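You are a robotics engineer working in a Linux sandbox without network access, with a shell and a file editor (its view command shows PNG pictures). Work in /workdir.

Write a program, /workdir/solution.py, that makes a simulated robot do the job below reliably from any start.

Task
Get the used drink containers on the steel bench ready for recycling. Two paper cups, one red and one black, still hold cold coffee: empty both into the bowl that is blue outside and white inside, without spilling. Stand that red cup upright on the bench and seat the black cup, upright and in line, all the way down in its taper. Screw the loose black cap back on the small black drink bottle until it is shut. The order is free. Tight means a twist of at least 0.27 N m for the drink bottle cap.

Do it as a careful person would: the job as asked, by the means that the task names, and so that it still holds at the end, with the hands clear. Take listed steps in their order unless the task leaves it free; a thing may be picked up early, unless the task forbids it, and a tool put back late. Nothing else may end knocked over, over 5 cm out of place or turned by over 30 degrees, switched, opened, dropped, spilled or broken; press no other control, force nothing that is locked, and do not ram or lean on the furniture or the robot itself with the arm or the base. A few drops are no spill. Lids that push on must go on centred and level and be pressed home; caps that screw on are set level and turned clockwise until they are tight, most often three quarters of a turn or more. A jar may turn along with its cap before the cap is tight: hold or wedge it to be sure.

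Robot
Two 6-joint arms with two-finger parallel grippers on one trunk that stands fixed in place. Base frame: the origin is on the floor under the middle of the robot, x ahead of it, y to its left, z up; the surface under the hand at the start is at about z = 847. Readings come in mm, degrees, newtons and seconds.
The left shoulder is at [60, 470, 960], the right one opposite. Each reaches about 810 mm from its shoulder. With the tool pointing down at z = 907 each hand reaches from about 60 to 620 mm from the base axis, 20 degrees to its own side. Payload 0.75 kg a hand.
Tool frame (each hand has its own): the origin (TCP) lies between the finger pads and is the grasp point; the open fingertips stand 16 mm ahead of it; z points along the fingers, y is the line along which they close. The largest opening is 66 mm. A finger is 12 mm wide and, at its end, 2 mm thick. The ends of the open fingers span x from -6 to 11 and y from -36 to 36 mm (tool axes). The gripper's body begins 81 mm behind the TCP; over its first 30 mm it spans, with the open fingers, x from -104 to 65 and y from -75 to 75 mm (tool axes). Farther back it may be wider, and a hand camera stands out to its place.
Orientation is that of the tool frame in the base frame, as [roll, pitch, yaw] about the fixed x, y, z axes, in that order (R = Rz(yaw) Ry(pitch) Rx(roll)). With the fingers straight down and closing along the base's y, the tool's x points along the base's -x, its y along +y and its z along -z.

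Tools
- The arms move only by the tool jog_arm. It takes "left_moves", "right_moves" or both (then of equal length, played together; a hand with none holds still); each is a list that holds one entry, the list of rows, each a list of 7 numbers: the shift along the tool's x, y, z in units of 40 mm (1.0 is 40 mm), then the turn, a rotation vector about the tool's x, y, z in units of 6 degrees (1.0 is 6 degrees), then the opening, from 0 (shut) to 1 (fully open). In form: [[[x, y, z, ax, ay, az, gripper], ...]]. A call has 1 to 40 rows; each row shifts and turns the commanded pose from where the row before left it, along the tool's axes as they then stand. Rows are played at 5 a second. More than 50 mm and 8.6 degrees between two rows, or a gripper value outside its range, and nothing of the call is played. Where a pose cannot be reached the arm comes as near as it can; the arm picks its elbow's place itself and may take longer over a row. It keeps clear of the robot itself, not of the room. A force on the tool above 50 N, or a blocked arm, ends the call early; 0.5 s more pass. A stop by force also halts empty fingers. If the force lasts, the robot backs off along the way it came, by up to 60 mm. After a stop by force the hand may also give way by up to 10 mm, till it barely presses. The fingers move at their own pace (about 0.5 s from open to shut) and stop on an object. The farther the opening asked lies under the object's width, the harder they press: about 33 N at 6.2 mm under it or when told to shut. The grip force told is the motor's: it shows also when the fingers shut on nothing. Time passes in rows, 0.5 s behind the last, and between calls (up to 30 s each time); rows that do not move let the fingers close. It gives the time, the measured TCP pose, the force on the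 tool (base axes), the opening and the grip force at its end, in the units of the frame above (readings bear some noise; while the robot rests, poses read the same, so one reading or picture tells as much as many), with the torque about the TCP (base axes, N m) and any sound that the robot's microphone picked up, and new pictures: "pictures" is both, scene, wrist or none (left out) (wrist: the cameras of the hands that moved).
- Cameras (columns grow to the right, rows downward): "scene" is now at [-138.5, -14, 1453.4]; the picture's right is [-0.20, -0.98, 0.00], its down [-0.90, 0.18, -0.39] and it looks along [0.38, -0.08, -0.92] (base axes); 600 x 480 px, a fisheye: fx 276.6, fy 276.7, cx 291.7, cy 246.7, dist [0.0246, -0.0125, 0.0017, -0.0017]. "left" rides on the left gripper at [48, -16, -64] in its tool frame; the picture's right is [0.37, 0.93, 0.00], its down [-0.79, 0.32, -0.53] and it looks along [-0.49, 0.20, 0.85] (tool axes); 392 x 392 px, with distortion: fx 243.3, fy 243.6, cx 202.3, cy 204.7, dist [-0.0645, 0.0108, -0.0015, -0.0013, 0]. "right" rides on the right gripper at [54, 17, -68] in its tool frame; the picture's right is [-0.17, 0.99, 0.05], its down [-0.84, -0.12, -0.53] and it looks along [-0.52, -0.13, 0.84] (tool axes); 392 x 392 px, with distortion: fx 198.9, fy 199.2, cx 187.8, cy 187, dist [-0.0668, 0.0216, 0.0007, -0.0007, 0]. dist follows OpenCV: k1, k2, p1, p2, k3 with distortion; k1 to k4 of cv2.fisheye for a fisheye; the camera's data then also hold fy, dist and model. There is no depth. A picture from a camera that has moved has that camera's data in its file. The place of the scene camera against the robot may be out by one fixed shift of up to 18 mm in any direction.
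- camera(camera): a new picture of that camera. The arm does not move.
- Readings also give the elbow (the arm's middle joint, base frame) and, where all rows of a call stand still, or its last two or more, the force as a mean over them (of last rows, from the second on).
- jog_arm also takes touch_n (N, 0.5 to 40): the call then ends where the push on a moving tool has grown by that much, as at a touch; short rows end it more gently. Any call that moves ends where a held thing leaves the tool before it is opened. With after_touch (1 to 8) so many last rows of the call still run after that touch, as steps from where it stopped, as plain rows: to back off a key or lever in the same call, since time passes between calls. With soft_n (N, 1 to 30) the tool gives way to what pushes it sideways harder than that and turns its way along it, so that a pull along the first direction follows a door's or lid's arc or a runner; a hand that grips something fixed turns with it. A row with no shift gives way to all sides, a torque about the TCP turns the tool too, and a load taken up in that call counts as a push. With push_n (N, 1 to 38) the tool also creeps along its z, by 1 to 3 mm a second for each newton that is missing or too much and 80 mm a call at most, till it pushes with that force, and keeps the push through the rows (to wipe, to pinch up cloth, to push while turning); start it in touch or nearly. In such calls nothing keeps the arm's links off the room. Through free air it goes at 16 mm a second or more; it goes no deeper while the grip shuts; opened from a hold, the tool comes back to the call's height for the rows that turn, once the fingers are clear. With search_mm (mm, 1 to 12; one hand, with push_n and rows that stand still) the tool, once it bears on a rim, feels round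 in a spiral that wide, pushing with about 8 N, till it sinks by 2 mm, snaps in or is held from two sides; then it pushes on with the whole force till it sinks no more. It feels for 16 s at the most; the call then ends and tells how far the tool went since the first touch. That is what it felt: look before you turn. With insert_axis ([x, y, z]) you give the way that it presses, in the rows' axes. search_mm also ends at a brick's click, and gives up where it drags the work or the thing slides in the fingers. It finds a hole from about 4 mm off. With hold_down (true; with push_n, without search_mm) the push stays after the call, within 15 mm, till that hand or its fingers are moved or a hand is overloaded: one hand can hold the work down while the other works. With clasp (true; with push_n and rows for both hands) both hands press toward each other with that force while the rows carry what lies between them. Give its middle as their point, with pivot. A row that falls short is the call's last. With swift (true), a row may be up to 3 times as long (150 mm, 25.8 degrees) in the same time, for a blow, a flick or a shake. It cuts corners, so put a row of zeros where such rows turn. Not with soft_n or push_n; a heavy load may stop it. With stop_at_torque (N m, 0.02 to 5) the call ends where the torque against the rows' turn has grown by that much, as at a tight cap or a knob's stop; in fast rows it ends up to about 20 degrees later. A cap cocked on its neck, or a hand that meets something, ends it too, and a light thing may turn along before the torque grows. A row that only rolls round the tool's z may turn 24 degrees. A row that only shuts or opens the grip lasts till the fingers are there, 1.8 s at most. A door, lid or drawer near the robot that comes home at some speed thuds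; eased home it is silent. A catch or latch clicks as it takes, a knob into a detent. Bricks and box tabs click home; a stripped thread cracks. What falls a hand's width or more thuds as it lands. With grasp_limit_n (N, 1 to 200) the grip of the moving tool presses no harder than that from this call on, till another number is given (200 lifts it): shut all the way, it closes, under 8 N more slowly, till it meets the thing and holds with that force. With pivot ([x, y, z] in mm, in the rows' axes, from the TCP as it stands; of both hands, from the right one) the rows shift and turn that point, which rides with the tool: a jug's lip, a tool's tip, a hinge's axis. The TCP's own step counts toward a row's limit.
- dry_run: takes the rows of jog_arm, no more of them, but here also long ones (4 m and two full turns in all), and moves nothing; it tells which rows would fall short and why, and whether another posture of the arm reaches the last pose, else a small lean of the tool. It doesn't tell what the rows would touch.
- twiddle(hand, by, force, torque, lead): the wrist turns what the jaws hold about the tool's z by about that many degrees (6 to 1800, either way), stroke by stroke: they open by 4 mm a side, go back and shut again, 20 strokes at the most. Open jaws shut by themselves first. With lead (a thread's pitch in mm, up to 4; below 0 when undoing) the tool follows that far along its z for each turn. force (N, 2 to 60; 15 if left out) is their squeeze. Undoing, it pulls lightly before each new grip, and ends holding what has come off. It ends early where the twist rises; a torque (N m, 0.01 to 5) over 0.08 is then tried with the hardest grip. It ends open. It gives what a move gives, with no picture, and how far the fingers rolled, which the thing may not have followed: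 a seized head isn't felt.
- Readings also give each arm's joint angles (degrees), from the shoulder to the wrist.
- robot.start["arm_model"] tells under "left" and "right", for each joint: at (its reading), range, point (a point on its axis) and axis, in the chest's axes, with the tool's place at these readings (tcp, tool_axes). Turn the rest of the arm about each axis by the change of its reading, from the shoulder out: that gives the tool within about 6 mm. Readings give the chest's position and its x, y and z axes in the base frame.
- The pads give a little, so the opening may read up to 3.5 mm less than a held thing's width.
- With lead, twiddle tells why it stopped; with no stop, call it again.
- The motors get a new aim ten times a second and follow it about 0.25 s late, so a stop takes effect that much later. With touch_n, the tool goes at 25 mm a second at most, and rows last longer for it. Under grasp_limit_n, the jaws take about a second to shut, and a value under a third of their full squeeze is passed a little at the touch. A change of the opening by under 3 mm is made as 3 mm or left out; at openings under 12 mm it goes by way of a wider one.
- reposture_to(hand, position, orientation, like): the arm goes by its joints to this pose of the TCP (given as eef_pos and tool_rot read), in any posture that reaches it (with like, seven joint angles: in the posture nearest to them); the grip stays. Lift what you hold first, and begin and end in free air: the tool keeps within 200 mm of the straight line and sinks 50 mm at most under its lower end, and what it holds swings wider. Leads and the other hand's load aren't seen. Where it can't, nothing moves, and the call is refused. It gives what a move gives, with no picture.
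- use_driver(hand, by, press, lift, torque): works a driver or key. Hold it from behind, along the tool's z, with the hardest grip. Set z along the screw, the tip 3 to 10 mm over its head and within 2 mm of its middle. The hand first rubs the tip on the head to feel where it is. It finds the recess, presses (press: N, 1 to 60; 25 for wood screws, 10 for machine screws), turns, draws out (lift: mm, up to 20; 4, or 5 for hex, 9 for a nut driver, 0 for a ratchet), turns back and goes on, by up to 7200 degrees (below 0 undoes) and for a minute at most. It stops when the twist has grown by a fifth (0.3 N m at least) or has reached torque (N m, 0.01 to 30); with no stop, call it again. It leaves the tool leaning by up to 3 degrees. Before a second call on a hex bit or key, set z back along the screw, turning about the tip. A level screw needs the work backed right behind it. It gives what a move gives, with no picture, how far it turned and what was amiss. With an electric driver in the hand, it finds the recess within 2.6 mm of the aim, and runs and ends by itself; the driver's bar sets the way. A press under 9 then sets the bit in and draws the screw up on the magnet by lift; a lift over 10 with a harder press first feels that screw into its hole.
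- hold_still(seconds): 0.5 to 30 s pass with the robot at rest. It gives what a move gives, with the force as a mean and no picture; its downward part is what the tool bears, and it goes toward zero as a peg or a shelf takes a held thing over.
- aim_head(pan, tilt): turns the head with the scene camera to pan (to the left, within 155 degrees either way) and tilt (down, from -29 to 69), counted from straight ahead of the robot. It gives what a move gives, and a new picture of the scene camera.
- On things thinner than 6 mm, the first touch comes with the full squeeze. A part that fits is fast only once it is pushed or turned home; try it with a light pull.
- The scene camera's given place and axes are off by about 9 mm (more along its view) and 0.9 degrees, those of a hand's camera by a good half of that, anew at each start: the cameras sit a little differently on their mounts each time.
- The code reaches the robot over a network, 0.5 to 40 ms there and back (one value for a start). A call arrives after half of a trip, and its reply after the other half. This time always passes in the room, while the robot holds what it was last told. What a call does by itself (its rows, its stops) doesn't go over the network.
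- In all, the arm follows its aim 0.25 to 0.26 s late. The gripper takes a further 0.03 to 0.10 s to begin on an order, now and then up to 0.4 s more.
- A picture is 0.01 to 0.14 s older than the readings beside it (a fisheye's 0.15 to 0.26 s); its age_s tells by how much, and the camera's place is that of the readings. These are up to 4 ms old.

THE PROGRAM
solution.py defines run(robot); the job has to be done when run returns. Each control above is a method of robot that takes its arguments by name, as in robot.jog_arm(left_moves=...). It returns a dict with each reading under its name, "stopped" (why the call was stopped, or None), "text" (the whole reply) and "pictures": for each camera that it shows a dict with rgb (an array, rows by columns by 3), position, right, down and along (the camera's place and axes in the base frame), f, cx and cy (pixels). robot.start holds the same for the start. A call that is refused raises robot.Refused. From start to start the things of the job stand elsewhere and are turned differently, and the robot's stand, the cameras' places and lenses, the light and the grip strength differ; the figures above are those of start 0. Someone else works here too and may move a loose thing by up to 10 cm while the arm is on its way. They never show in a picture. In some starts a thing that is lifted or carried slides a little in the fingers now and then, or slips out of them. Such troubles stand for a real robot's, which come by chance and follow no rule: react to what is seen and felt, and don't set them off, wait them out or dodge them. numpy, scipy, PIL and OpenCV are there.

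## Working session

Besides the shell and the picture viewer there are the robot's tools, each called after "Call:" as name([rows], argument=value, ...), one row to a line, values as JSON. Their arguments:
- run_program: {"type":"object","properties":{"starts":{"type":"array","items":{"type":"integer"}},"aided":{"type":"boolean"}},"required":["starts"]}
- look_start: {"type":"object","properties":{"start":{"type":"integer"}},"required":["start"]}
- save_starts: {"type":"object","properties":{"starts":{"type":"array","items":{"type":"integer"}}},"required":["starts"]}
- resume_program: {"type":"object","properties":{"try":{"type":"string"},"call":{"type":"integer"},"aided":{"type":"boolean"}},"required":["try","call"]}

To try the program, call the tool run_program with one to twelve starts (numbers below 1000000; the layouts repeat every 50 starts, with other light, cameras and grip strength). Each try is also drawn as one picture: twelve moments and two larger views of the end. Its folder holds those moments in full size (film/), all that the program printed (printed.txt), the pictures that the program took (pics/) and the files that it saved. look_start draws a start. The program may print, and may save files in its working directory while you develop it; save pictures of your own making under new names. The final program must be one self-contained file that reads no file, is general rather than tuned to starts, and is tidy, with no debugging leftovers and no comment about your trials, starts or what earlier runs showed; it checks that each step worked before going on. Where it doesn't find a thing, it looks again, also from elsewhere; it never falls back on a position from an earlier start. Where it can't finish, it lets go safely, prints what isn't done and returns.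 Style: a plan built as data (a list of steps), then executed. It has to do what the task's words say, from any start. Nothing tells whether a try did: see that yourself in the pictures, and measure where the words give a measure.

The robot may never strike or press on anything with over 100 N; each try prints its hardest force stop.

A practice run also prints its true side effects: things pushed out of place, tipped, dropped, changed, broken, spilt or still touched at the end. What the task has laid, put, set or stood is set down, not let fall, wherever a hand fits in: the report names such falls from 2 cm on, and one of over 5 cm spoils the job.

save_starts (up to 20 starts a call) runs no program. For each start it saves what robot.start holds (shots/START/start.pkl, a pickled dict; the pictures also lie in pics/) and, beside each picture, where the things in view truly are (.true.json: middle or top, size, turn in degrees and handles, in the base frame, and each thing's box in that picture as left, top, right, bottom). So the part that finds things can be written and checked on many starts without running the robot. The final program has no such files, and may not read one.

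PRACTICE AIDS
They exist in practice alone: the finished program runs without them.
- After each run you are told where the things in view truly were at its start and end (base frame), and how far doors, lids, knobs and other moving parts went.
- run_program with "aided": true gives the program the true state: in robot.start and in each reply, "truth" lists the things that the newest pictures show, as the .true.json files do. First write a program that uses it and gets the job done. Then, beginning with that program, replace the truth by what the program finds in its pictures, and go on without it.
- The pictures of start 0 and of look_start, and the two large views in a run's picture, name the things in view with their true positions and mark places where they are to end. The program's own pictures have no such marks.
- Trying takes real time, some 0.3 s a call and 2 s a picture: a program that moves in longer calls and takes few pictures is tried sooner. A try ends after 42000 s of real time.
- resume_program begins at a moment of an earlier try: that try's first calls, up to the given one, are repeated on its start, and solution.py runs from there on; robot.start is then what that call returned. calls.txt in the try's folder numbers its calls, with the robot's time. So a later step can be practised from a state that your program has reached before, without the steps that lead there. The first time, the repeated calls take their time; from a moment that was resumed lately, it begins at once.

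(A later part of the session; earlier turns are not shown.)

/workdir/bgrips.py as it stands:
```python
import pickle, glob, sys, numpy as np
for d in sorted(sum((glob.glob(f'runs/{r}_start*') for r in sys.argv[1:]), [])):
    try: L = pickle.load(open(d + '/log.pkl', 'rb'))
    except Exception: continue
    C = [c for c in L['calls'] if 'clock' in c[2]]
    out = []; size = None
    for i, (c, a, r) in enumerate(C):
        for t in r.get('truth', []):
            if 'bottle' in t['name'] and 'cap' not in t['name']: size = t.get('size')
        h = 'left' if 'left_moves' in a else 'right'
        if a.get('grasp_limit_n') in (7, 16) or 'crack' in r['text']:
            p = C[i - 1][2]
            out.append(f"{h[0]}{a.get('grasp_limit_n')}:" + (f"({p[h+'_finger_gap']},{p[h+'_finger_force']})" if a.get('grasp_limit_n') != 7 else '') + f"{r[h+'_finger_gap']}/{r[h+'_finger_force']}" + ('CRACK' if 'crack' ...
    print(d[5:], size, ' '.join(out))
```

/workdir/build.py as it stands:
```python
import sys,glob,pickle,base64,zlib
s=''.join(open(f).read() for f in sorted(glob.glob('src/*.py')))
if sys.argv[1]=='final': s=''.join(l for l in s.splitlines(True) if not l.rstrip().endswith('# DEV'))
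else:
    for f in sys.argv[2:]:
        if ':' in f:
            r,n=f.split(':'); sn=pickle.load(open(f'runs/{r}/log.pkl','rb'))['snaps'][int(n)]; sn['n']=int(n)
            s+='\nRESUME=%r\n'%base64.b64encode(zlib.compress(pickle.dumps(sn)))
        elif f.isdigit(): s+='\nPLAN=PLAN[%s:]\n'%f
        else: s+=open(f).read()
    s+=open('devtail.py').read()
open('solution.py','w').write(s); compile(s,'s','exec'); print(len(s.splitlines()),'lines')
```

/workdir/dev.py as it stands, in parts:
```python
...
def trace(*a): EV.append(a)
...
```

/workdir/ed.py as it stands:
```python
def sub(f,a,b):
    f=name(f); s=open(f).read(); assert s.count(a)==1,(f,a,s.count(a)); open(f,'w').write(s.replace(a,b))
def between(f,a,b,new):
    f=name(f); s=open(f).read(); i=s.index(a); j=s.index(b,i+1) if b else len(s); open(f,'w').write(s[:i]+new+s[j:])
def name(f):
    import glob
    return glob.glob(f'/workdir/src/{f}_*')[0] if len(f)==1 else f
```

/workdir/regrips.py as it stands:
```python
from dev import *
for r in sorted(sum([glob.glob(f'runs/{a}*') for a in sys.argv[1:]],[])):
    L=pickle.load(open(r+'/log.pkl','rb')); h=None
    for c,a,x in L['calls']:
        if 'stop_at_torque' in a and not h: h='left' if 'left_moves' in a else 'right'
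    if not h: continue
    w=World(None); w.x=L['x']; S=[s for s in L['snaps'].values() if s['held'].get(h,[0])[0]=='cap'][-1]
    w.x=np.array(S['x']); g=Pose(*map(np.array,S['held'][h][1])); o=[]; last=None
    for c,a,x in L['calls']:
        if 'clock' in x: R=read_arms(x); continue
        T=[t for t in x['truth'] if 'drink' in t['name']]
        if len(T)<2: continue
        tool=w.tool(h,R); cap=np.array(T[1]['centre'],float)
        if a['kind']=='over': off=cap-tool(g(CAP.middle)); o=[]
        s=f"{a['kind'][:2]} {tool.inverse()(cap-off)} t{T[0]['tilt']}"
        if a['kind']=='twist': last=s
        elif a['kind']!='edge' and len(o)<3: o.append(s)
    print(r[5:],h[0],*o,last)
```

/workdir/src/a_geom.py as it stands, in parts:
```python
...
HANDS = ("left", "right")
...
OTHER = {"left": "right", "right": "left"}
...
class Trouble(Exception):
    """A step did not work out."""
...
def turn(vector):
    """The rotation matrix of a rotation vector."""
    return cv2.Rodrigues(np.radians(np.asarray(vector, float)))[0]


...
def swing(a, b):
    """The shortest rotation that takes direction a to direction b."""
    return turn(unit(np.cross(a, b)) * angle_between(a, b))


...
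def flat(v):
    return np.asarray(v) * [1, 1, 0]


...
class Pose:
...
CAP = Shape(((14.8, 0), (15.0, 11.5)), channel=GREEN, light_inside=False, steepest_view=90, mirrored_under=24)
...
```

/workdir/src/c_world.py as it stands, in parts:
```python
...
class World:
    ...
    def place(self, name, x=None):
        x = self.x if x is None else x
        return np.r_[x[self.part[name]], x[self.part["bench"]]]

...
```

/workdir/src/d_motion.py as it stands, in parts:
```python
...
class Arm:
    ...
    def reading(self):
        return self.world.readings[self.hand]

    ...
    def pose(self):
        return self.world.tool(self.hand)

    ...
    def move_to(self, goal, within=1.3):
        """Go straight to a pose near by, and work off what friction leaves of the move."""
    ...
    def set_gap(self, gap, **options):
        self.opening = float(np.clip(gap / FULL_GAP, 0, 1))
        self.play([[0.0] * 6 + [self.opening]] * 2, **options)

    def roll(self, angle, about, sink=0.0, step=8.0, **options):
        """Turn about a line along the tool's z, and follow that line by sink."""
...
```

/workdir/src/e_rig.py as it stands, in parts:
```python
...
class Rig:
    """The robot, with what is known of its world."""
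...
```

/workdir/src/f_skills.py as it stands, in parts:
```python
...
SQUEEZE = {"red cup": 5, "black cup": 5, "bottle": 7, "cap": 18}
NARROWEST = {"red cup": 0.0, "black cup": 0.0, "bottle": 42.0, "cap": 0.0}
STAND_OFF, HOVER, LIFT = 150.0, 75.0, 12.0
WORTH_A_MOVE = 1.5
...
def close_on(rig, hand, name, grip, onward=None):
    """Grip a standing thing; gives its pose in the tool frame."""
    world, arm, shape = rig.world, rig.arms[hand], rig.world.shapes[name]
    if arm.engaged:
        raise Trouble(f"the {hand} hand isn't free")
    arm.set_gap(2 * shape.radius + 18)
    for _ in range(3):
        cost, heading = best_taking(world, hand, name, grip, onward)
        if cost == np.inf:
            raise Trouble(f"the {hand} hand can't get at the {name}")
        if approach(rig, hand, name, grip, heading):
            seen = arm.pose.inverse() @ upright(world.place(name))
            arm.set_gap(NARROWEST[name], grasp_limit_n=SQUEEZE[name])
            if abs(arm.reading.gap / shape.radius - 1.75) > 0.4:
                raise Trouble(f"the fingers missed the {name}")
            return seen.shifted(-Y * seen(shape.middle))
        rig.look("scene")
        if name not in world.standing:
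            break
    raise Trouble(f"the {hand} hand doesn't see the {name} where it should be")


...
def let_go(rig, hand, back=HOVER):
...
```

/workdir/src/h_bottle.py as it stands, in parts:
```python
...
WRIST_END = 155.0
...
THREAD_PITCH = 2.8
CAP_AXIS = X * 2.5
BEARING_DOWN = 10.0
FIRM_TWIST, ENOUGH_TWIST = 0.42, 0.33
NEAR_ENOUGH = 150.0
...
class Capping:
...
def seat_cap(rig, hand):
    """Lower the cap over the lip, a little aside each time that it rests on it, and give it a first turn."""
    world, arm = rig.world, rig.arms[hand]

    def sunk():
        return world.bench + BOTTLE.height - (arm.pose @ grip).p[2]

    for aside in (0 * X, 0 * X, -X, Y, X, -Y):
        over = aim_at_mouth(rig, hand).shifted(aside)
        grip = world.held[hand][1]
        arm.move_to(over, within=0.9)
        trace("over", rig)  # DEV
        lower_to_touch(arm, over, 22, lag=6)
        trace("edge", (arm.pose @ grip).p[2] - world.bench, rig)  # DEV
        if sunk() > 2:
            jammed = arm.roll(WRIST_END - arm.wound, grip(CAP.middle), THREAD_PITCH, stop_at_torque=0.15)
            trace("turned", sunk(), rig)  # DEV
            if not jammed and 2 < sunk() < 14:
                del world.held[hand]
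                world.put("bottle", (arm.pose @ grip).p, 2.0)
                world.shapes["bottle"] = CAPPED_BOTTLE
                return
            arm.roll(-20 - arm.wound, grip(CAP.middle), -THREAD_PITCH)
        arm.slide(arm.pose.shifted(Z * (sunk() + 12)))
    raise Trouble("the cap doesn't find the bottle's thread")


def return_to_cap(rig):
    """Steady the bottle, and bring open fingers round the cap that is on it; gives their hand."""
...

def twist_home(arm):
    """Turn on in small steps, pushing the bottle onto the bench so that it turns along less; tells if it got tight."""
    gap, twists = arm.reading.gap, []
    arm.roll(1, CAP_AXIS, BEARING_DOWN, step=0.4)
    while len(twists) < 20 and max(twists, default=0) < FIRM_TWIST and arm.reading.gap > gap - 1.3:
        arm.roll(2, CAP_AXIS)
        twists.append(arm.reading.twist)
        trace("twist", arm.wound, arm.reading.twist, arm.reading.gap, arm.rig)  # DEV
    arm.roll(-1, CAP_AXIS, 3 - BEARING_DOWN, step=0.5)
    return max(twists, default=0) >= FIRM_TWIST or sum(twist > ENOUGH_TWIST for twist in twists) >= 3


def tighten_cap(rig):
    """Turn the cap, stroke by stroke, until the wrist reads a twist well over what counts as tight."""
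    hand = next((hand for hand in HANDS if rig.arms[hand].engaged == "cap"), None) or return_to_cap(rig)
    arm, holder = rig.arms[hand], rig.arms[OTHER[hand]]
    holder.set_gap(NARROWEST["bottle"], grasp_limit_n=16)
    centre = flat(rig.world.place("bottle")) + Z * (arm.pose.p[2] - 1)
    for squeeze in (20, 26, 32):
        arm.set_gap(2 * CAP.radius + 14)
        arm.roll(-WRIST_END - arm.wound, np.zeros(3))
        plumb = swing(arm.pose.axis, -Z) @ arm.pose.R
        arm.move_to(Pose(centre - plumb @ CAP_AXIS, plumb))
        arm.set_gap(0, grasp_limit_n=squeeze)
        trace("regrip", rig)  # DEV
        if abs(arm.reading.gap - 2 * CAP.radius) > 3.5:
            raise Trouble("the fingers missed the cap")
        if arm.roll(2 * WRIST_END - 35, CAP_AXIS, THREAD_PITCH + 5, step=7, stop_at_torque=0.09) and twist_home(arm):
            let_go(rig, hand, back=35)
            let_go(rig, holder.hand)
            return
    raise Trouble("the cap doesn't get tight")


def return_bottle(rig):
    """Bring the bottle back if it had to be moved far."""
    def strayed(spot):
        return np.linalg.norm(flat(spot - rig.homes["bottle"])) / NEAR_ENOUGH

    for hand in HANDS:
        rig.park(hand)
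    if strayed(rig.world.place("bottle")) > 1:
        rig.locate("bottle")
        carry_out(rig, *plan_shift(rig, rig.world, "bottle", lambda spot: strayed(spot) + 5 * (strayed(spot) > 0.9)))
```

```bash
cd /workdir && python3 regrips.py 035 2>&1 | cut -c1-150; cat > exp_tail.py <<'E'

def last(): return [c for c in DEVS['calls'] if 'clock' in c[2]][-1][2]
def exp_turn(rig):
    arm = rig.arms['right']; grip = rig.world.held['right'][1]
    total = WRIST_END - arm.wound
    arm.set_gap(0, grasp_limit_n=6)
    for part in [0.4] * 2 + [0.05] * 5:
        arm.roll(total * part, grip(CAP.middle), THREAD_PITCH * part, stop_at_torque=0.15); r = last()
        print('%.0f' % arm.wound, r['right_eef_pos'], r['right_contact_force'], r['right_finger_force'], '%.2f' % arm.reading.twist, 'L', r['left_finger_gap'], r['left_finger_force'], [(t['centre'], t['tilt'], t['yaw']) for t in r['truth'] if 'bottle' in t['name']], 'crack' in r['text'])
def run(robot): exp_turn(Rig(robot))
E
python3 build.py dev exp_tail.py 035_start34:138
```

```text
035_start26 r ov [ 1.8 -0.1 11.2] t0 tu [ 0.7 -1.2 10.4] t1 tw [ 2.6 -1.4  9.6] t1
035_start27 r ov [ 0.5  0.0 12.8] t0 tu [-0.9 -0.1 12.4] t1 tw [ 2.5 -0.4 11.7] t0
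035_start34 r ov [ 0.5 -0.3 12.1] t1 tu [-0.5 -0.5 12.3] t1 tw [-1.2  0.4 10.1] t0
035_start35 r ov [ 0.5 -0.1 13.9] t0 tu [-0.2 -0.3 14.3] t1 tw [ 2.3 -0.4 12.9] t0
035_start53 r ov [ 0.4 -0.2 12.3] t0 tu [-0.2 -0.3 11.3] t0 tw [ 2.1 -0.6  9.6] t0
035_start56 r ov [ 1.1 -0.1 12.1] t0 tu [ 0.2  0.6 12.4] t2 tw [ 3.6 -0.1 11.8] t0
035_start63 r ov [ 0.8 -0.1 12.7] t0 tu [-1.4  0.5 13.1] t0 tw [ 3.6 -1.3 12.5] t0
035_start77 r ov [ 1.0 -0.1 12.0] t0 tu [-0.6 -0.3 11.3] t0 tw [ 1.4 -1.4 10.9] t1
035_start81 r ov [ 1.3 -0.1 13.2] t0 tu [ 0.6 -0.6 13.6] t0 tw [ 0.5  0.4 11.9] t2
035_start82 r ov [ 1.7 -0.4 13.3] t0 tu [ 1.0 -0.3 13.8] t0 tw [ 2.1 -0.1 11.6] t0
1968 lines
```

Call:
resume_program(try="035_start34", call=138, aided=true)

```text
start 34: the program ran to its end; ended at 192 s after 8 calls; force stops 0; side effects: litter bottle is still touched; litter bottle/cap is still touched; picture: runs/040_start34/film.png
truly, at the start (base frame, mm): used paper cup middle [370.0, -148.0, 873.0], turned 147.0 degrees; used bowl middle [552.0, 81.0, 878.0], turned 102.0 degrees; steel bench top top [616.0, 451.0, 844.0], turned -84.0 degrees; used paper cup middle [375.0, 158.0, 873.0], turned -6.0 degrees; empty drink bottle middle [540.0, -210.0, 925.0], turned -45.0 degrees; drink bottle cap middle [444.0, -166.0, 850.0], turned -103.0 degrees; used fork middle [526.0, 286.0, 854.0], turned -97.0 degrees
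truly, at the end (base frame, mm): used paper cup middle [370.0, -148.0, 873.0], turned 147.0 degrees; used bowl middle [552.0, 81.0, 878.0], turned 102.0 degrees; steel bench top top [616.0, 451.0, 844.0], turned -84.0 degrees; used paper cup middle [375.0, 158.0, 873.0], turned -6.0 degrees; empty drink bottle middle [371.0, -217.0, 925.0], turned -10.0 degrees; drink bottle cap middle [372.0, -217.0, 1005.0], turned 111.0 degrees
61 [373.0, -224.6, 1018.0] [4.1, 4.9, 11.3] 7.5 0.05 L 43.3 3.9 [([371.0, -217.0, 925.0], 1, -10.0), ([372.0, -217.0, 1006.0], 1, -145.0)] False
123 [372.7, -224.8, 1016.4] [6.3, 6.6, 13.6] 7.2 0.07 L 43.3 3.7 [([371.0, -217.0, 925.0], 1, -10.0), ([372.0, -217.0, 1005.0], 1, 152.0)] False
131 [372.8, -224.7, 1015.9] [9.1, 7.6, 14.3] 7.9 0.01 L 43.3 3.9 [([371.0, -217.0, 925.0], 1, -10.0), ([372.0, -217.0, 1005.0], 1, 144.0)] False
139 [372.6, -224.5, 1014.8] [10.9, 9.5, 14.8] 7.5 0.01 L 43.3 4.1 [([371.0, -217.0, 925.0], 1, -10.0), ([372.0, -217.0, 1005.0], 1, 136.0)] False
147 [372.5, -224.5, 1014.5] [10.9, 8.0, 13.3] 7.3 0.03 L 43.3 3.7 [([371.0, -217.0, 925.0], 1, -10.0), ([372.0, -217.0, 1005.0], 1, 128.0)] False
154 [372.5, -224.5, 1014.3] [7.0, 5.7, 11.1] 7.7 0.07 L 43.3 3.8 [([371.0, -217.0, 925.0], 1, -10.0), ([372.0, -217.0, 1005.0], 1, 120.0)] False
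162 [372.5, -224.3, 1013.7] [11.5, 9.2, 14.0] 7.0 0.01 L 43.3 3.6 [([371.0, -217.0, 925.0], 1, -10.0), ([372.0, -217.0, 1005.0], 1, 111.0)] False
```

```bash
cd /workdir
cp -r src src_034; cat > /tmp/e.py <<'E'
from ed import *
sub('h', 'BEARING_DOWN = 10.0\n', 'BEARING_DOWN = 20.0\nLOOSE_HOLD = 56.0\n')
sub('h', '''    """Lower the cap over the lip, a little aside each time that it rests on it, and give it a first turn."""
    world, arm = rig.world, rig.arms[hand]
''', '''    """Lower the cap over the lip, a little aside each time that it rests on it, and give it a first turn.

    The open bottle cracks easily, so it gets room between the other hand's fingers while the cap turns.
    """
    world, arm, holder = rig.world, rig.arms[hand], rig.arms[OTHER[hand]]
''')
sub('h', '''        if sunk() > 2:
            jammed''', '''        if sunk() > 2:
            holder.set_gap(LOOSE_HOLD)
            jammed''')
sub('h', '''            arm.roll(-20 - arm.wound, grip(CAP.middle), -THREAD_PITCH)
''', '''            arm.roll(-20 - arm.wound, grip(CAP.middle))
            holder.set_gap(0)
''')
between('h', 'def twist_home', 'def return_bottle', '''def twist_home(arm):
    """Turn on in small steps; tells whether the cap got tight."""
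    gap, twists = arm.reading.gap, []
    while len(twists) < 15 and max(twists, default=0) < FIRM_TWIST and arm.reading.gap > gap - 1.3:
        arm.roll(2, CAP_AXIS)
        twists.append(arm.reading.twist)
        trace("twist", arm.wound, arm.reading.twist, arm.reading.gap, arm.rig)  # DEV
    return max(twists, default=0) >= FIRM_TWIST or sum(twist > ENOUGH_TWIST for twist in twists) >= 3


def tighten_cap(rig):
    """Turn the cap, with the bottle pushed onto the bench, until the wrist reads well over what counts as tight."""
    hand = next((hand for hand in HANDS if rig.arms[hand].engaged == "cap"), None) or return_to_cap(rig)
    arm, holder = rig.arms[hand], rig.arms[OTHER[hand]]
    centre = flat(rig.world.place("bottle")) + Z * (arm.pose.p[2] - 1)
    for hold in (LOOSE_HOLD, 0, 0):
        arm.set_gap(2 * CAP.radius + 14)
        holder.set_gap(hold, grasp_limit_n=SQUEEZE["bottle"])
        arm.roll(-WRIST_END - arm.wound, np.zeros(3))
        plumb = swing(arm.pose.axis, -Z) @ arm.pose.R
        arm.move_to(Pose(centre - plumb @ CAP_AXIS, plumb))
        arm.set_gap(0, grasp_limit_n=30)
        trace("regrip", rig)  # DEV
        if abs(arm.reading.gap - 2 * CAP.radius) > 3.5:
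            raise Trouble("the fingers missed the cap")
        arm.roll(1, CAP_AXIS, BEARING_DOWN, step=0.25)
        tight = arm.roll(2 * WRIST_END - 35, CAP_AXIS, THREAD_PITCH, step=7, stop_at_torque=0.09)
        trace("stroke", arm.wound, arm.reading.twist, rig)  # DEV
        if tight:
            holder.set_gap(0, grasp_limit_n=22)
            arm.roll(1, CAP_AXIS, BEARING_DOWN, step=0.25)
            tight = twist_home(arm)
        arm.roll(-1, CAP_AXIS, 3 - BEARING_DOWN, step=0.25)
        if tight:
            let_go(rig, hand, back=35)
            let_go(rig, holder.hand)
            return
    raise Trouble("the cap doesn't get tight")


''')
sub('f', '''NARROWEST = {"red cup": 0.0, "black cup": 0.0, "bottle": 42.0, "cap": 0.0}\n''', '')
sub('f', 'arm.set_gap(NARROWEST[name], ', 'arm.set_gap(0, ')
E
PYTHONPATH=. python3 /tmp/e.py; grep -n NARROWEST src/*.py t_dry.py; python3 bgrips.py 017 036 | cut -c1-100
```

```text
017_start1 [50.0, 50.0, 162.0] r7:48.3/4.4 l7:46.8/4.9
017_start27 [50.0, 50.0, 162.0] r7:44.6/5.0 l7:45.6/5.8
017_start30 [50.0, 50.0, 162.0] r7:46.1/5.3 l7:46.8/5.5
017_start35 [50.0, 50.0, 162.0] r7:45.5/5.0 l7:43.7/4.1 l13:(40.9,8.6)38.4/11.8CRACK
036_start26 [50.0, 50.0, 162.0] r7:43.4/4.8 r12:(39.8,8.4)38.4/9.1CRACK
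036_start34 [50.0, 50.0, 162.0] r7:44.9/6.1 r15:(41.7,11.9)40.6/12.6CRACK
036_start35 [50.0, 50.0, 162.0] r7:43.9/4.7 r12:(40.0,9.0)38.9/9.8CRACK
036_start53 [50.0, 50.0, 162.0] r7:41.8/6.2 r12:(38.9,8.5)37.7/9.3CRACK
036_start56 [50.0, 50.0, 162.0] r7:43.2/4.6 rNone:(40.0,8.1)39.4/7.9CRACK
036_start59 [50.0, 50.0, 162.0] r7:44.8/4.9 r12:(40.7,8.4)38.6/10.2CRACK
036_start63 [50.0, 50.0, 162.0] r7:47.5/5.4 r16:(46.5,14.2)46.5/13.7
036_start77 [50.0, 50.0, 162.0] r7:44.5/4.3 r12:(41.5,8.2)40.0/12.6CRACK
036_start81 [50.0, 50.0, 162.0] r7:43.2/4.9 r12:(39.8,8.3)37.7/9.7CRACK
036_start82 [50.0, 50.0, 162.0] r7:44.1/4.8 r14:(39.5,10.7)38.8/11.0CRACK
```

```bash
cd /workdir && cat > /tmp/e.py <<'E'
from ed import *
sub('f', '''STAND_OFF, HOVER''', '''NARROWEST = {"red cup": 0.0, "black cup": 0.0, "bottle": 41.5, "cap": 0.0}\nSTAND_OFF, HOVER''')
sub('f', 'arm.set_gap(0, grasp_limit_n=SQUEEZE', 'arm.set_gap(NARROWEST[name], grasp_limit_n=SQUEEZE')
sub('h', '''            arm.roll(-20 - arm.wound, grip(CAP.middle))
            holder.set_gap(0)
''', '''            holder.set_gap(NARROWEST["bottle"])
            arm.roll(-20 - arm.wound, grip(CAP.middle), -THREAD_PITCH)
''')
sub('h', '''    for hold in (LOOSE_HOLD, 0, 0):''', '''    for stroke in range(3):''')
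sub('h', '''holder.set_gap(hold, ''', '''holder.set_gap(NARROWEST["bottle"] if stroke else LOOSE_HOLD, ''')
E
PYTHONPATH=. python3 /tmp/e.py; cat > exp_tail.py <<'E'

PLAN = [PLAN[0], PLAN[7], PLAN[8]]
E
python3 build.py dev exp_tail.py
```

```text
1970 lines
```

Call:
run_program(starts=[77,35,81,53,56,34,26,82,36,39,61,58], aided=true)

```text
start 77: the program ran to its end; ended at 232 s after 178 calls; force stops 0; side effects: none; picture: runs/041_start77/film.png
truly, at the start (base frame, mm): used paper cup middle [321.0, 31.0, 875.0], turned -158.0 degrees; used bowl middle [476.0, 28.0, 880.0], turned -7.0 degrees; steel bench top top [635.0, 426.0, 846.0], turned -90.0 degrees; used paper cup middle [340.0, 132.0, 875.0], turned -178.0 degrees; empty drink bottle middle [452.0, -119.0, 927.0], turned 166.0 degrees; drink bottle cap middle [385.0, -168.0, 852.0], turned -129.0 degrees; used fork middle [461.0, 321.0, 857.0], turned -123.0 degrees; used teaspoon middle [548.0, 274.0, 853.0], turned -111.0 degrees
truly, at the end (base frame, mm): used paper cup middle [321.0, 31.0, 875.0], turned -158.0 degrees; used bowl middle [476.0, 28.0, 880.0], turned -7.0 degrees; steel bench top top [635.0, 426.0, 846.0], turned -90.0 degrees; used paper cup middle [340.0, 132.0, 875.0], turned -178.0 degrees; empty drink bottle middle [318.0, -76.0, 927.0], turned 129.0 degrees; used fork middle [461.0, 321.0, 857.0], turned -123.0 degrees; drink bottle cap middle [318.0, -76.0, 1005.0], turned -29.0 degrees; used teaspoon middle [548.0, 274.0, 853.0], turned -111.0 degrees
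All steps are done.

start 35: the program ran to its end; ended at 233 s after 157 calls; force stops 0; side effects: none; picture: runs/041_start35/film.png
truly, at the start (base frame, mm): used paper cup middle [284.0, 48.0, 877.0], turned -81.0 degrees; used bowl middle [442.0, -62.0, 882.0], turned -67.0 degrees; steel bench top top [620.0, 395.0, 848.0], turned -92.0 degrees; used paper cup middle [376.0, 280.0, 877.0], turned 179.0 degrees; empty drink bottle middle [568.0, -153.0, 929.0], turned -87.0 degrees; drink bottle cap middle [356.0, -178.0, 854.0], turned -127.0 degrees; used fork middle [520.0, 327.0, 859.0], turned -115.0 degrees
truly, at the end (base frame, mm): used paper cup middle [284.0, 48.0, 877.0], turned -81.0 degrees; used bowl middle [442.0, -62.0, 882.0], turned -67.0 degrees; steel bench top top [620.0, 395.0, 848.0], turned -92.0 degrees; used paper cup middle [376.0, 280.0, 877.0], turned 179.0 degrees; empty drink bottle middle [299.0, -75.0, 929.0], turned -173.0 degrees; used fork middle [520.0, 327.0, 859.0], turned -115.0 degrees; drink bottle cap middle [299.0, -75.0, 1007.0], turned -158.0 degrees
truly, parts that move: steel bench drawer slides from 0 (shut) to 605 (open) mm: 0 at the start, 0 to 0 on the way, 0 at the end; dryer start button slides from 0 (shut) to 4 (open) mm: -0 at the start, -0 to -0 on the way, -0 at the end
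All steps are done.

start 81: the program ran to its end; ended at 239 s after 150 calls; force stops 0; side effects: none; picture: runs/041_start81/film.png
truly, at the start (base frame, mm): used paper cup middle [461.0, 90.0, 870.0], turned -10.0 degrees; used bowl middle [569.0, 28.0, 874.0], turned -93.0 degrees; steel bench top top [709.0, 422.0, 840.0], turned -97.0 degrees; used paper cup middle [527.0, 269.0, 870.0], turned 104.0 degrees; empty drink bottle middle [555.0, -182.0, 921.0], turned -4.0 degrees; drink bottle cap middle [391.0, -142.0, 846.0], turned -78.0 degrees
truly, at the end (base frame, mm): used paper cup middle [461.0, 90.0, 870.0], turned -10.0 degrees; used bowl middle [569.0, 28.0, 874.0], turned -93.0 degrees; steel bench top top [709.0, 422.0, 840.0], turned -97.0 degrees; used paper cup middle [527.0, 269.0, 870.0], turned 104.0 degrees; empty drink bottle middle [346.0, -67.0, 921.0], turned -100.0 degrees; drink bottle cap middle [346.0, -67.0, 1000.0], turned -48.0 degrees
All steps are done.

start 53: the program ran to its end; ended at 283 s after 197 calls; force stops 0; side effects: none; picture: runs/041_start53/film.png
truly, at the start (base frame, mm): used paper cup middle [364.0, -37.0, 888.0], turned 166.0 degrees; used bowl middle [501.0, 147.0, 893.0], turned -172.0 degrees; steel bench top top [597.0, 476.0, 859.0], turned -87.0 degrees; used paper cup middle [309.0, 114.0, 888.0], turned -91.0 degrees; empty drink bottle middle [435.0, -44.0, 940.0], turned 174.0 degrees; drink bottle cap middle [377.0, -128.0, 865.0], turned -78.0 degrees; used fork middle [448.0, 394.0, 870.0], turned -68.0 degrees; used teaspoon middle [549.0, 413.0, 866.0], turned -85.0 degrees
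truly, at the end (base frame, mm): used paper cup middle [364.0, -37.0, 888.0], turned 166.0 degrees; used bowl middle [501.0, 147.0, 893.0], turned -172.0 degrees; steel bench top top [597.0, 476.0, 859.0], turned -87.0 degrees; used paper cup middle [309.0, 114.0, 888.0], turned -91.0 degrees; empty drink bottle middle [312.0, -98.0, 940.0], turned 118.0 degrees; used fork middle [448.0, 394.0, 870.0], turned -68.0 degrees; drink bottle cap middle [312.0, -98.0, 1018.0], turned -34.0 degrees; used teaspoon middle [549.0, 413.0, 866.0], turned -85.0 degrees
All steps are done.

start 56: the program ran to its end; ended at 214 s after 153 calls; force stops 1, the hardest at 50 N; side effects: none; picture: runs/041_start56/film.png
truly, at the start (base frame, mm): used paper cup middle [269.0, 52.0, 885.0], turned -170.0 degrees; used bowl middle [451.0, 71.0, 890.0], turned 112.0 degrees; steel bench top top [613.0, 487.0, 856.0], turned -89.0 degrees; used paper cup middle [352.0, 268.0, 885.0], turned 105.0 degrees; empty drink bottle middle [307.0, -66.0, 937.0], turned 150.0 degrees; used fork middle [438.0, 398.0, 867.0], turned -108.0 degrees; drink bottle cap middle [384.0, -96.0, 862.0], turned -92.0 degrees; used teaspoon middle [538.0, 414.0, 863.0], turned -98.0 degrees
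truly, at the end (base frame, mm): used paper cup middle [269.0, 52.0, 885.0], turned -170.0 degrees; used bowl middle [451.0, 71.0, 890.0], turned 112.0 degrees; steel bench top top [613.0, 487.0, 856.0], turned -89.0 degrees; used paper cup middle [352.0, 268.0, 885.0], turned 105.0 degrees; empty drink bottle middle [311.0, -66.0, 937.0], turned 101.0 degrees; used fork middle [438.0, 398.0, 867.0], turned -108.0 degrees; used teaspoon middle [538.0, 414.0, 863.0], turned -98.0 degrees; drink bottle cap middle [311.0, -66.0, 1015.0], turned -12.0 degrees
All steps are done.

start 34: the program ran to its end; ended at 199 s after 142 calls; force stops 0; side effects: none; picture: runs/041_start34/film.png
truly, at the start (base frame, mm): used paper cup middle [370.0, -148.0, 873.0], turned 147.0 degrees; used bowl middle [552.0, 81.0, 878.0], turned 102.0 degrees; steel bench top top [616.0, 451.0, 844.0], turned -84.0 degrees; used paper cup middle [375.0, 158.0, 873.0], turned -6.0 degrees; empty drink bottle middle [540.0, -210.0, 925.0], turned -45.0 degrees; drink bottle cap middle [444.0, -166.0, 850.0], turned -103.0 degrees; used fork middle [526.0, 286.0, 854.0], turned -97.0 degrees
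truly, at the end (base frame, mm): used paper cup middle [370.0, -148.0, 873.0], turned 147.0 degrees; used bowl middle [552.0, 81.0, 878.0], turned 102.0 degrees; steel bench top top [616.0, 451.0, 844.0], turned -84.0 degrees; used paper cup middle [375.0, 158.0, 873.0], turned -6.0 degrees; empty drink bottle middle [375.0, -215.0, 925.0], turned -30.0 degrees; drink bottle cap middle [375.0, -215.0, 1003.0], turned -100.0 degrees; used fork middle [526.0, 286.0, 854.0], turned -97.0 degrees
All steps are done.

start 26: the program ran to its end; ended at 196 s after 144 calls; force stops 0; side effects: none; picture: runs/041_start26/film.png
truly, at the start (base frame, mm): used paper cup middle [355.0, -28.0, 880.0], turned -37.0 degrees; used bowl middle [551.0, 5.0, 885.0], turned -111.0 degrees; steel bench top top [645.0, 356.0, 851.0], turned -85.0 degrees; used paper cup middle [413.0, 121.0, 880.0], turned -35.0 degrees; empty drink bottle middle [459.0, -178.0, 932.0], turned 106.0 degrees; drink bottle cap middle [456.0, -243.0, 857.0], turned -113.0 degrees; used fork middle [532.0, 283.0, 862.0], turned -103.0 degrees
truly, at the end (base frame, mm): used paper cup middle [355.0, -28.0, 880.0], turned -37.0 degrees; used bowl middle [551.0, 5.0, 885.0], turned -111.0 degrees; steel bench top top [645.0, 356.0, 851.0], turned -85.0 degrees; used paper cup middle [413.0, 121.0, 880.0], turned -35.0 degrees; empty drink bottle middle [379.0, -88.0, 932.0], turned 87.0 degrees; drink bottle cap middle [379.0, -88.0, 1010.0], turned -73.0 degrees; used fork middle [532.0, 283.0, 862.0], turned -103.0 degrees
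truly, parts that move: steel bench drawer slides from 0 (shut) to 605 (open) mm: 0 at the start, 0 to 0 on the way, 0 at the end
All steps are done.

start 82: the program ran to its end; ended at 240 s after 165 calls; force stops 0; side effects: none; picture: runs/041_start82/film.png
truly, at the start (base frame, mm): used paper cup middle [372.0, -37.0, 887.0], turned -6.0 degrees; used bowl middle [519.0, -20.0, 892.0], turned 166.0 degrees; steel bench top top [652.0, 393.0, 858.0], turned -92.0 degrees; used paper cup middle [431.0, 179.0, 887.0], turned -70.0 degrees; empty drink bottle middle [386.0, -257.0, 939.0], turned -135.0 degrees; drink bottle cap middle [376.0, -180.0, 864.0], turned -110.0 degrees; used fork middle [478.0, 264.0, 869.0], turned -45.0 degrees
truly, at the end (base frame, mm): used paper cup middle [372.0, -37.0, 887.0], turned -6.0 degrees; used bowl middle [519.0, -20.0, 892.0], turned 166.0 degrees; steel bench top top [652.0, 393.0, 858.0], turned -92.0 degrees; used paper cup middle [431.0, 179.0, 887.0], turned -70.0 degrees; empty drink bottle middle [324.0, -104.0, 939.0], turned -86.0 degrees; drink bottle cap middle [324.0, -104.0, 1017.0], turned -59.0 degrees; used fork middle [478.0, 264.0, 869.0], turned -45.0 degrees
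truly, parts that move: steel bench drawer slides from 0 (shut) to 605 (open) mm: 0 at the start, 0 to 0 on the way, 0 at the end
All steps are done.

start 36: the program ran to its end; ended at 283 s after 173 calls; force stops 0; side effects: litter bottle was pushed out of place; picture: runs/041_start36/film.png
truly, at the start (base frame, mm): used paper cup middle [266.0, -55.0, 872.0], turned -69.0 degrees; used bowl middle [517.0, -148.0, 877.0], turned 3.0 degrees; steel bench top top [636.0, 400.0, 843.0], turned -94.0 degrees; used paper cup middle [358.0, 171.0, 872.0], turned 53.0 degrees; empty drink bottle middle [540.0, -352.0, 924.0], turned -137.0 degrees; drink bottle cap middle [363.0, -168.0, 849.0], turned -146.0 degrees
truly, at the end (base frame, mm): used paper cup middle [266.0, -55.0, 872.0], turned -69.0 degrees; used bowl middle [517.0, -148.0, 877.0], turned 3.0 degrees; steel bench top top [636.0, 400.0, 843.0], turned -94.0 degrees; used paper cup middle [358.0, 171.0, 872.0], turned 53.0 degrees; empty drink bottle middle [338.0, -58.0, 924.0], turned -93.0 degrees; used fork middle [510.0, 238.0, 854.0], turned -91.0 degrees
truly, parts that move: dryer start button slides from 0 (shut) to 4 (open) mm: -0 at the start, -0 to -0 on the way, -0 at the end; steel bench drawer slides from 0 (shut) to 605 (open) mm: 0 at the start, 0 to 0 on the way, 0 at the end
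All steps are done.

start 39: the program ran to its end; ended at 260 s after 169 calls; force stops 0; side effects: none; picture: runs/041_start39/film.png
truly, at the start (base frame, mm): used paper cup middle [346.0, 12.0, 889.0], turned -73.0 degrees; used bowl middle [538.0, 116.0, 893.0], turned 91.0 degrees; steel bench top top [660.0, 423.0, 859.0], turned -95.0 degrees; used paper cup middle [395.0, 253.0, 889.0], turned 57.0 degrees; empty drink bottle middle [517.0, -184.0, 940.0], turned -59.0 degrees; drink bottle cap middle [367.0, -130.0, 865.0], turned -113.0 degrees
truly, at the end (base frame, mm): used paper cup middle [346.0, 12.0, 889.0], turned -73.0 degrees; used bowl middle [538.0, 116.0, 893.0], turned 91.0 degrees; steel bench top top [660.0, 423.0, 859.0], turned -95.0 degrees; used paper cup middle [395.0, 253.0, 889.0], turned 57.0 degrees; empty drink bottle middle [292.0, -39.0, 940.0], turned -5.0 degrees; used fork middle [526.0, 336.0, 870.0], turned -51.0 degrees
truly, parts that move: steel bench drawer slides from 0 (shut) to 605 (open) mm: 0 at the start, 0 to 0 on the way, 0 at the end
All steps are done.

start 61: the program ran to its end; ended at 209 s after 155 calls; force stops 0; side effects: none; picture: runs/041_start61/film.png
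truly, at the start (base frame, mm): used paper cup middle [515.0, 90.0, 882.0], turned 68.0 degrees; used bowl middle [535.0, 267.0, 887.0], turned 169.0 degrees; steel bench top top [617.0, 669.0, 853.0], turned -85.0 degrees; used paper cup middle [369.0, 197.0, 882.0], turned 166.0 degrees; empty drink bottle middle [542.0, -8.0, 934.0], turned 54.0 degrees; drink bottle cap middle [434.0, 49.0, 859.0], turned -137.0 degrees
truly, at the end (base frame, mm): used paper cup middle [515.0, 90.0, 882.0], turned 68.0 degrees; used bowl middle [535.0, 267.0, 887.0], turned 169.0 degrees; steel bench top top [617.0, 669.0, 853.0], turned -85.0 degrees; used paper cup middle [369.0, 197.0, 882.0], turned 166.0 degrees; empty drink bottle middle [344.0, 120.0, 934.0], turned 47.0 degrees; drink bottle cap middle [344.0, 120.0, 1012.0], turned 147.0 degrees; used fork middle [523.0, 469.0, 864.0], turned -83.0 degrees; used teaspoon middle [615.0, 498.0, 860.0], turned -80.0 degrees
All steps are done.

start 58: the program ran to its end; ended at 50 s after 27 calls; force stops 0; side effects: none; picture: runs/041_start58/film.png
truly, at the start (base frame, mm): used paper cup middle [434.0, -6.0, 886.0], turned 177.0 degrees; used bowl middle [588.0, 49.0, 890.0], turned -69.0 degrees; steel bench top top [706.0, 490.0, 856.0], turned -84.0 degrees; used paper cup middle [403.0, 159.0, 886.0], turned -34.0 degrees; empty drink bottle middle [459.0, -149.0, 937.0], turned 67.0 degrees; drink bottle cap middle [537.0, -120.0, 862.0], turned -72.0 degrees
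truly, at the end (base frame, mm): used paper cup middle [434.0, -6.0, 886.0], turned 177.0 degrees; used bowl middle [588.0, 49.0, 890.0], turned -69.0 degrees; steel bench top top [706.0, 490.0, 856.0], turned -84.0 degrees; used paper cup middle [403.0, 159.0, 886.0], turned -34.0 degrees; empty drink bottle middle [459.0, -149.0, 937.0], turned 67.0 degrees; used fork middle [525.0, 314.0, 867.0], turned -48.0 degrees
Trying to set the cap on the bottle: the things can't be brought within reach
Trying to set the cap on the bottle: the things can't be brought within reach
Trying to set the cap on the bottle: the things can't be brought within reach
Trying to set the cap on the bottle: the things can't be brought within reach
Trying to set the cap on the bottle: the things can't be brought within reach
Trying to set the cap on the bottle: the things can't be brought within reach
Not done: set the cap on the bottle; tighten the cap
```

```bash
cd /workdir && ls && cat show.sh && wc -l src/*
```

```text
abort_tail.py
ba.py
bgrips.py
build.py
dev.py
devtail.py
ed.py
exp_moves.py
exp_tail.py
explib.py
fing.py
fing0.py
fing1.py
geo.py
grips.py
inhand.py
mont.py
moved.py
pics
regrips.py
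relyaw.py
runs
shots
show.sh
shp.py
shp2.py
shp3.py
shp4.py
shp5.py
slides.py
solution.py
src
src_030
src_034
start0
summ.py
t_bottle.py
t_coffee.py
t_dry.py
t_rack.py
t_rack2.py
t_rack3.py
t_reach.py
t_scene.py
t_stack.py
t_upper.py
t_world.py
tilt.py
tmp
twists.py
views.py
#!/bin/bash
# show.sh RUNGLOB PATTERN
for R in runs/$1*; do echo "== $R"; grep -E "${2:-STEP|Trouble|Error|TEXT|shift}" $R/out.txt | sed 's/  */ /g' | cut -c1-${3:-150}; grep -E " c[0-9]+ t" $R/out.txt | tail -1 | cut -c1-30; done
  248 src/a_geom.py
  224 src/b_vision.py
  307 src/c_world.py
  259 src/d_motion.py
  131 src/e_rig.py
  243 src/f_skills.py
  202 src/g_cups.py
  210 src/h_bottle.py
   82 src/i_plan.py
 1906 total
```

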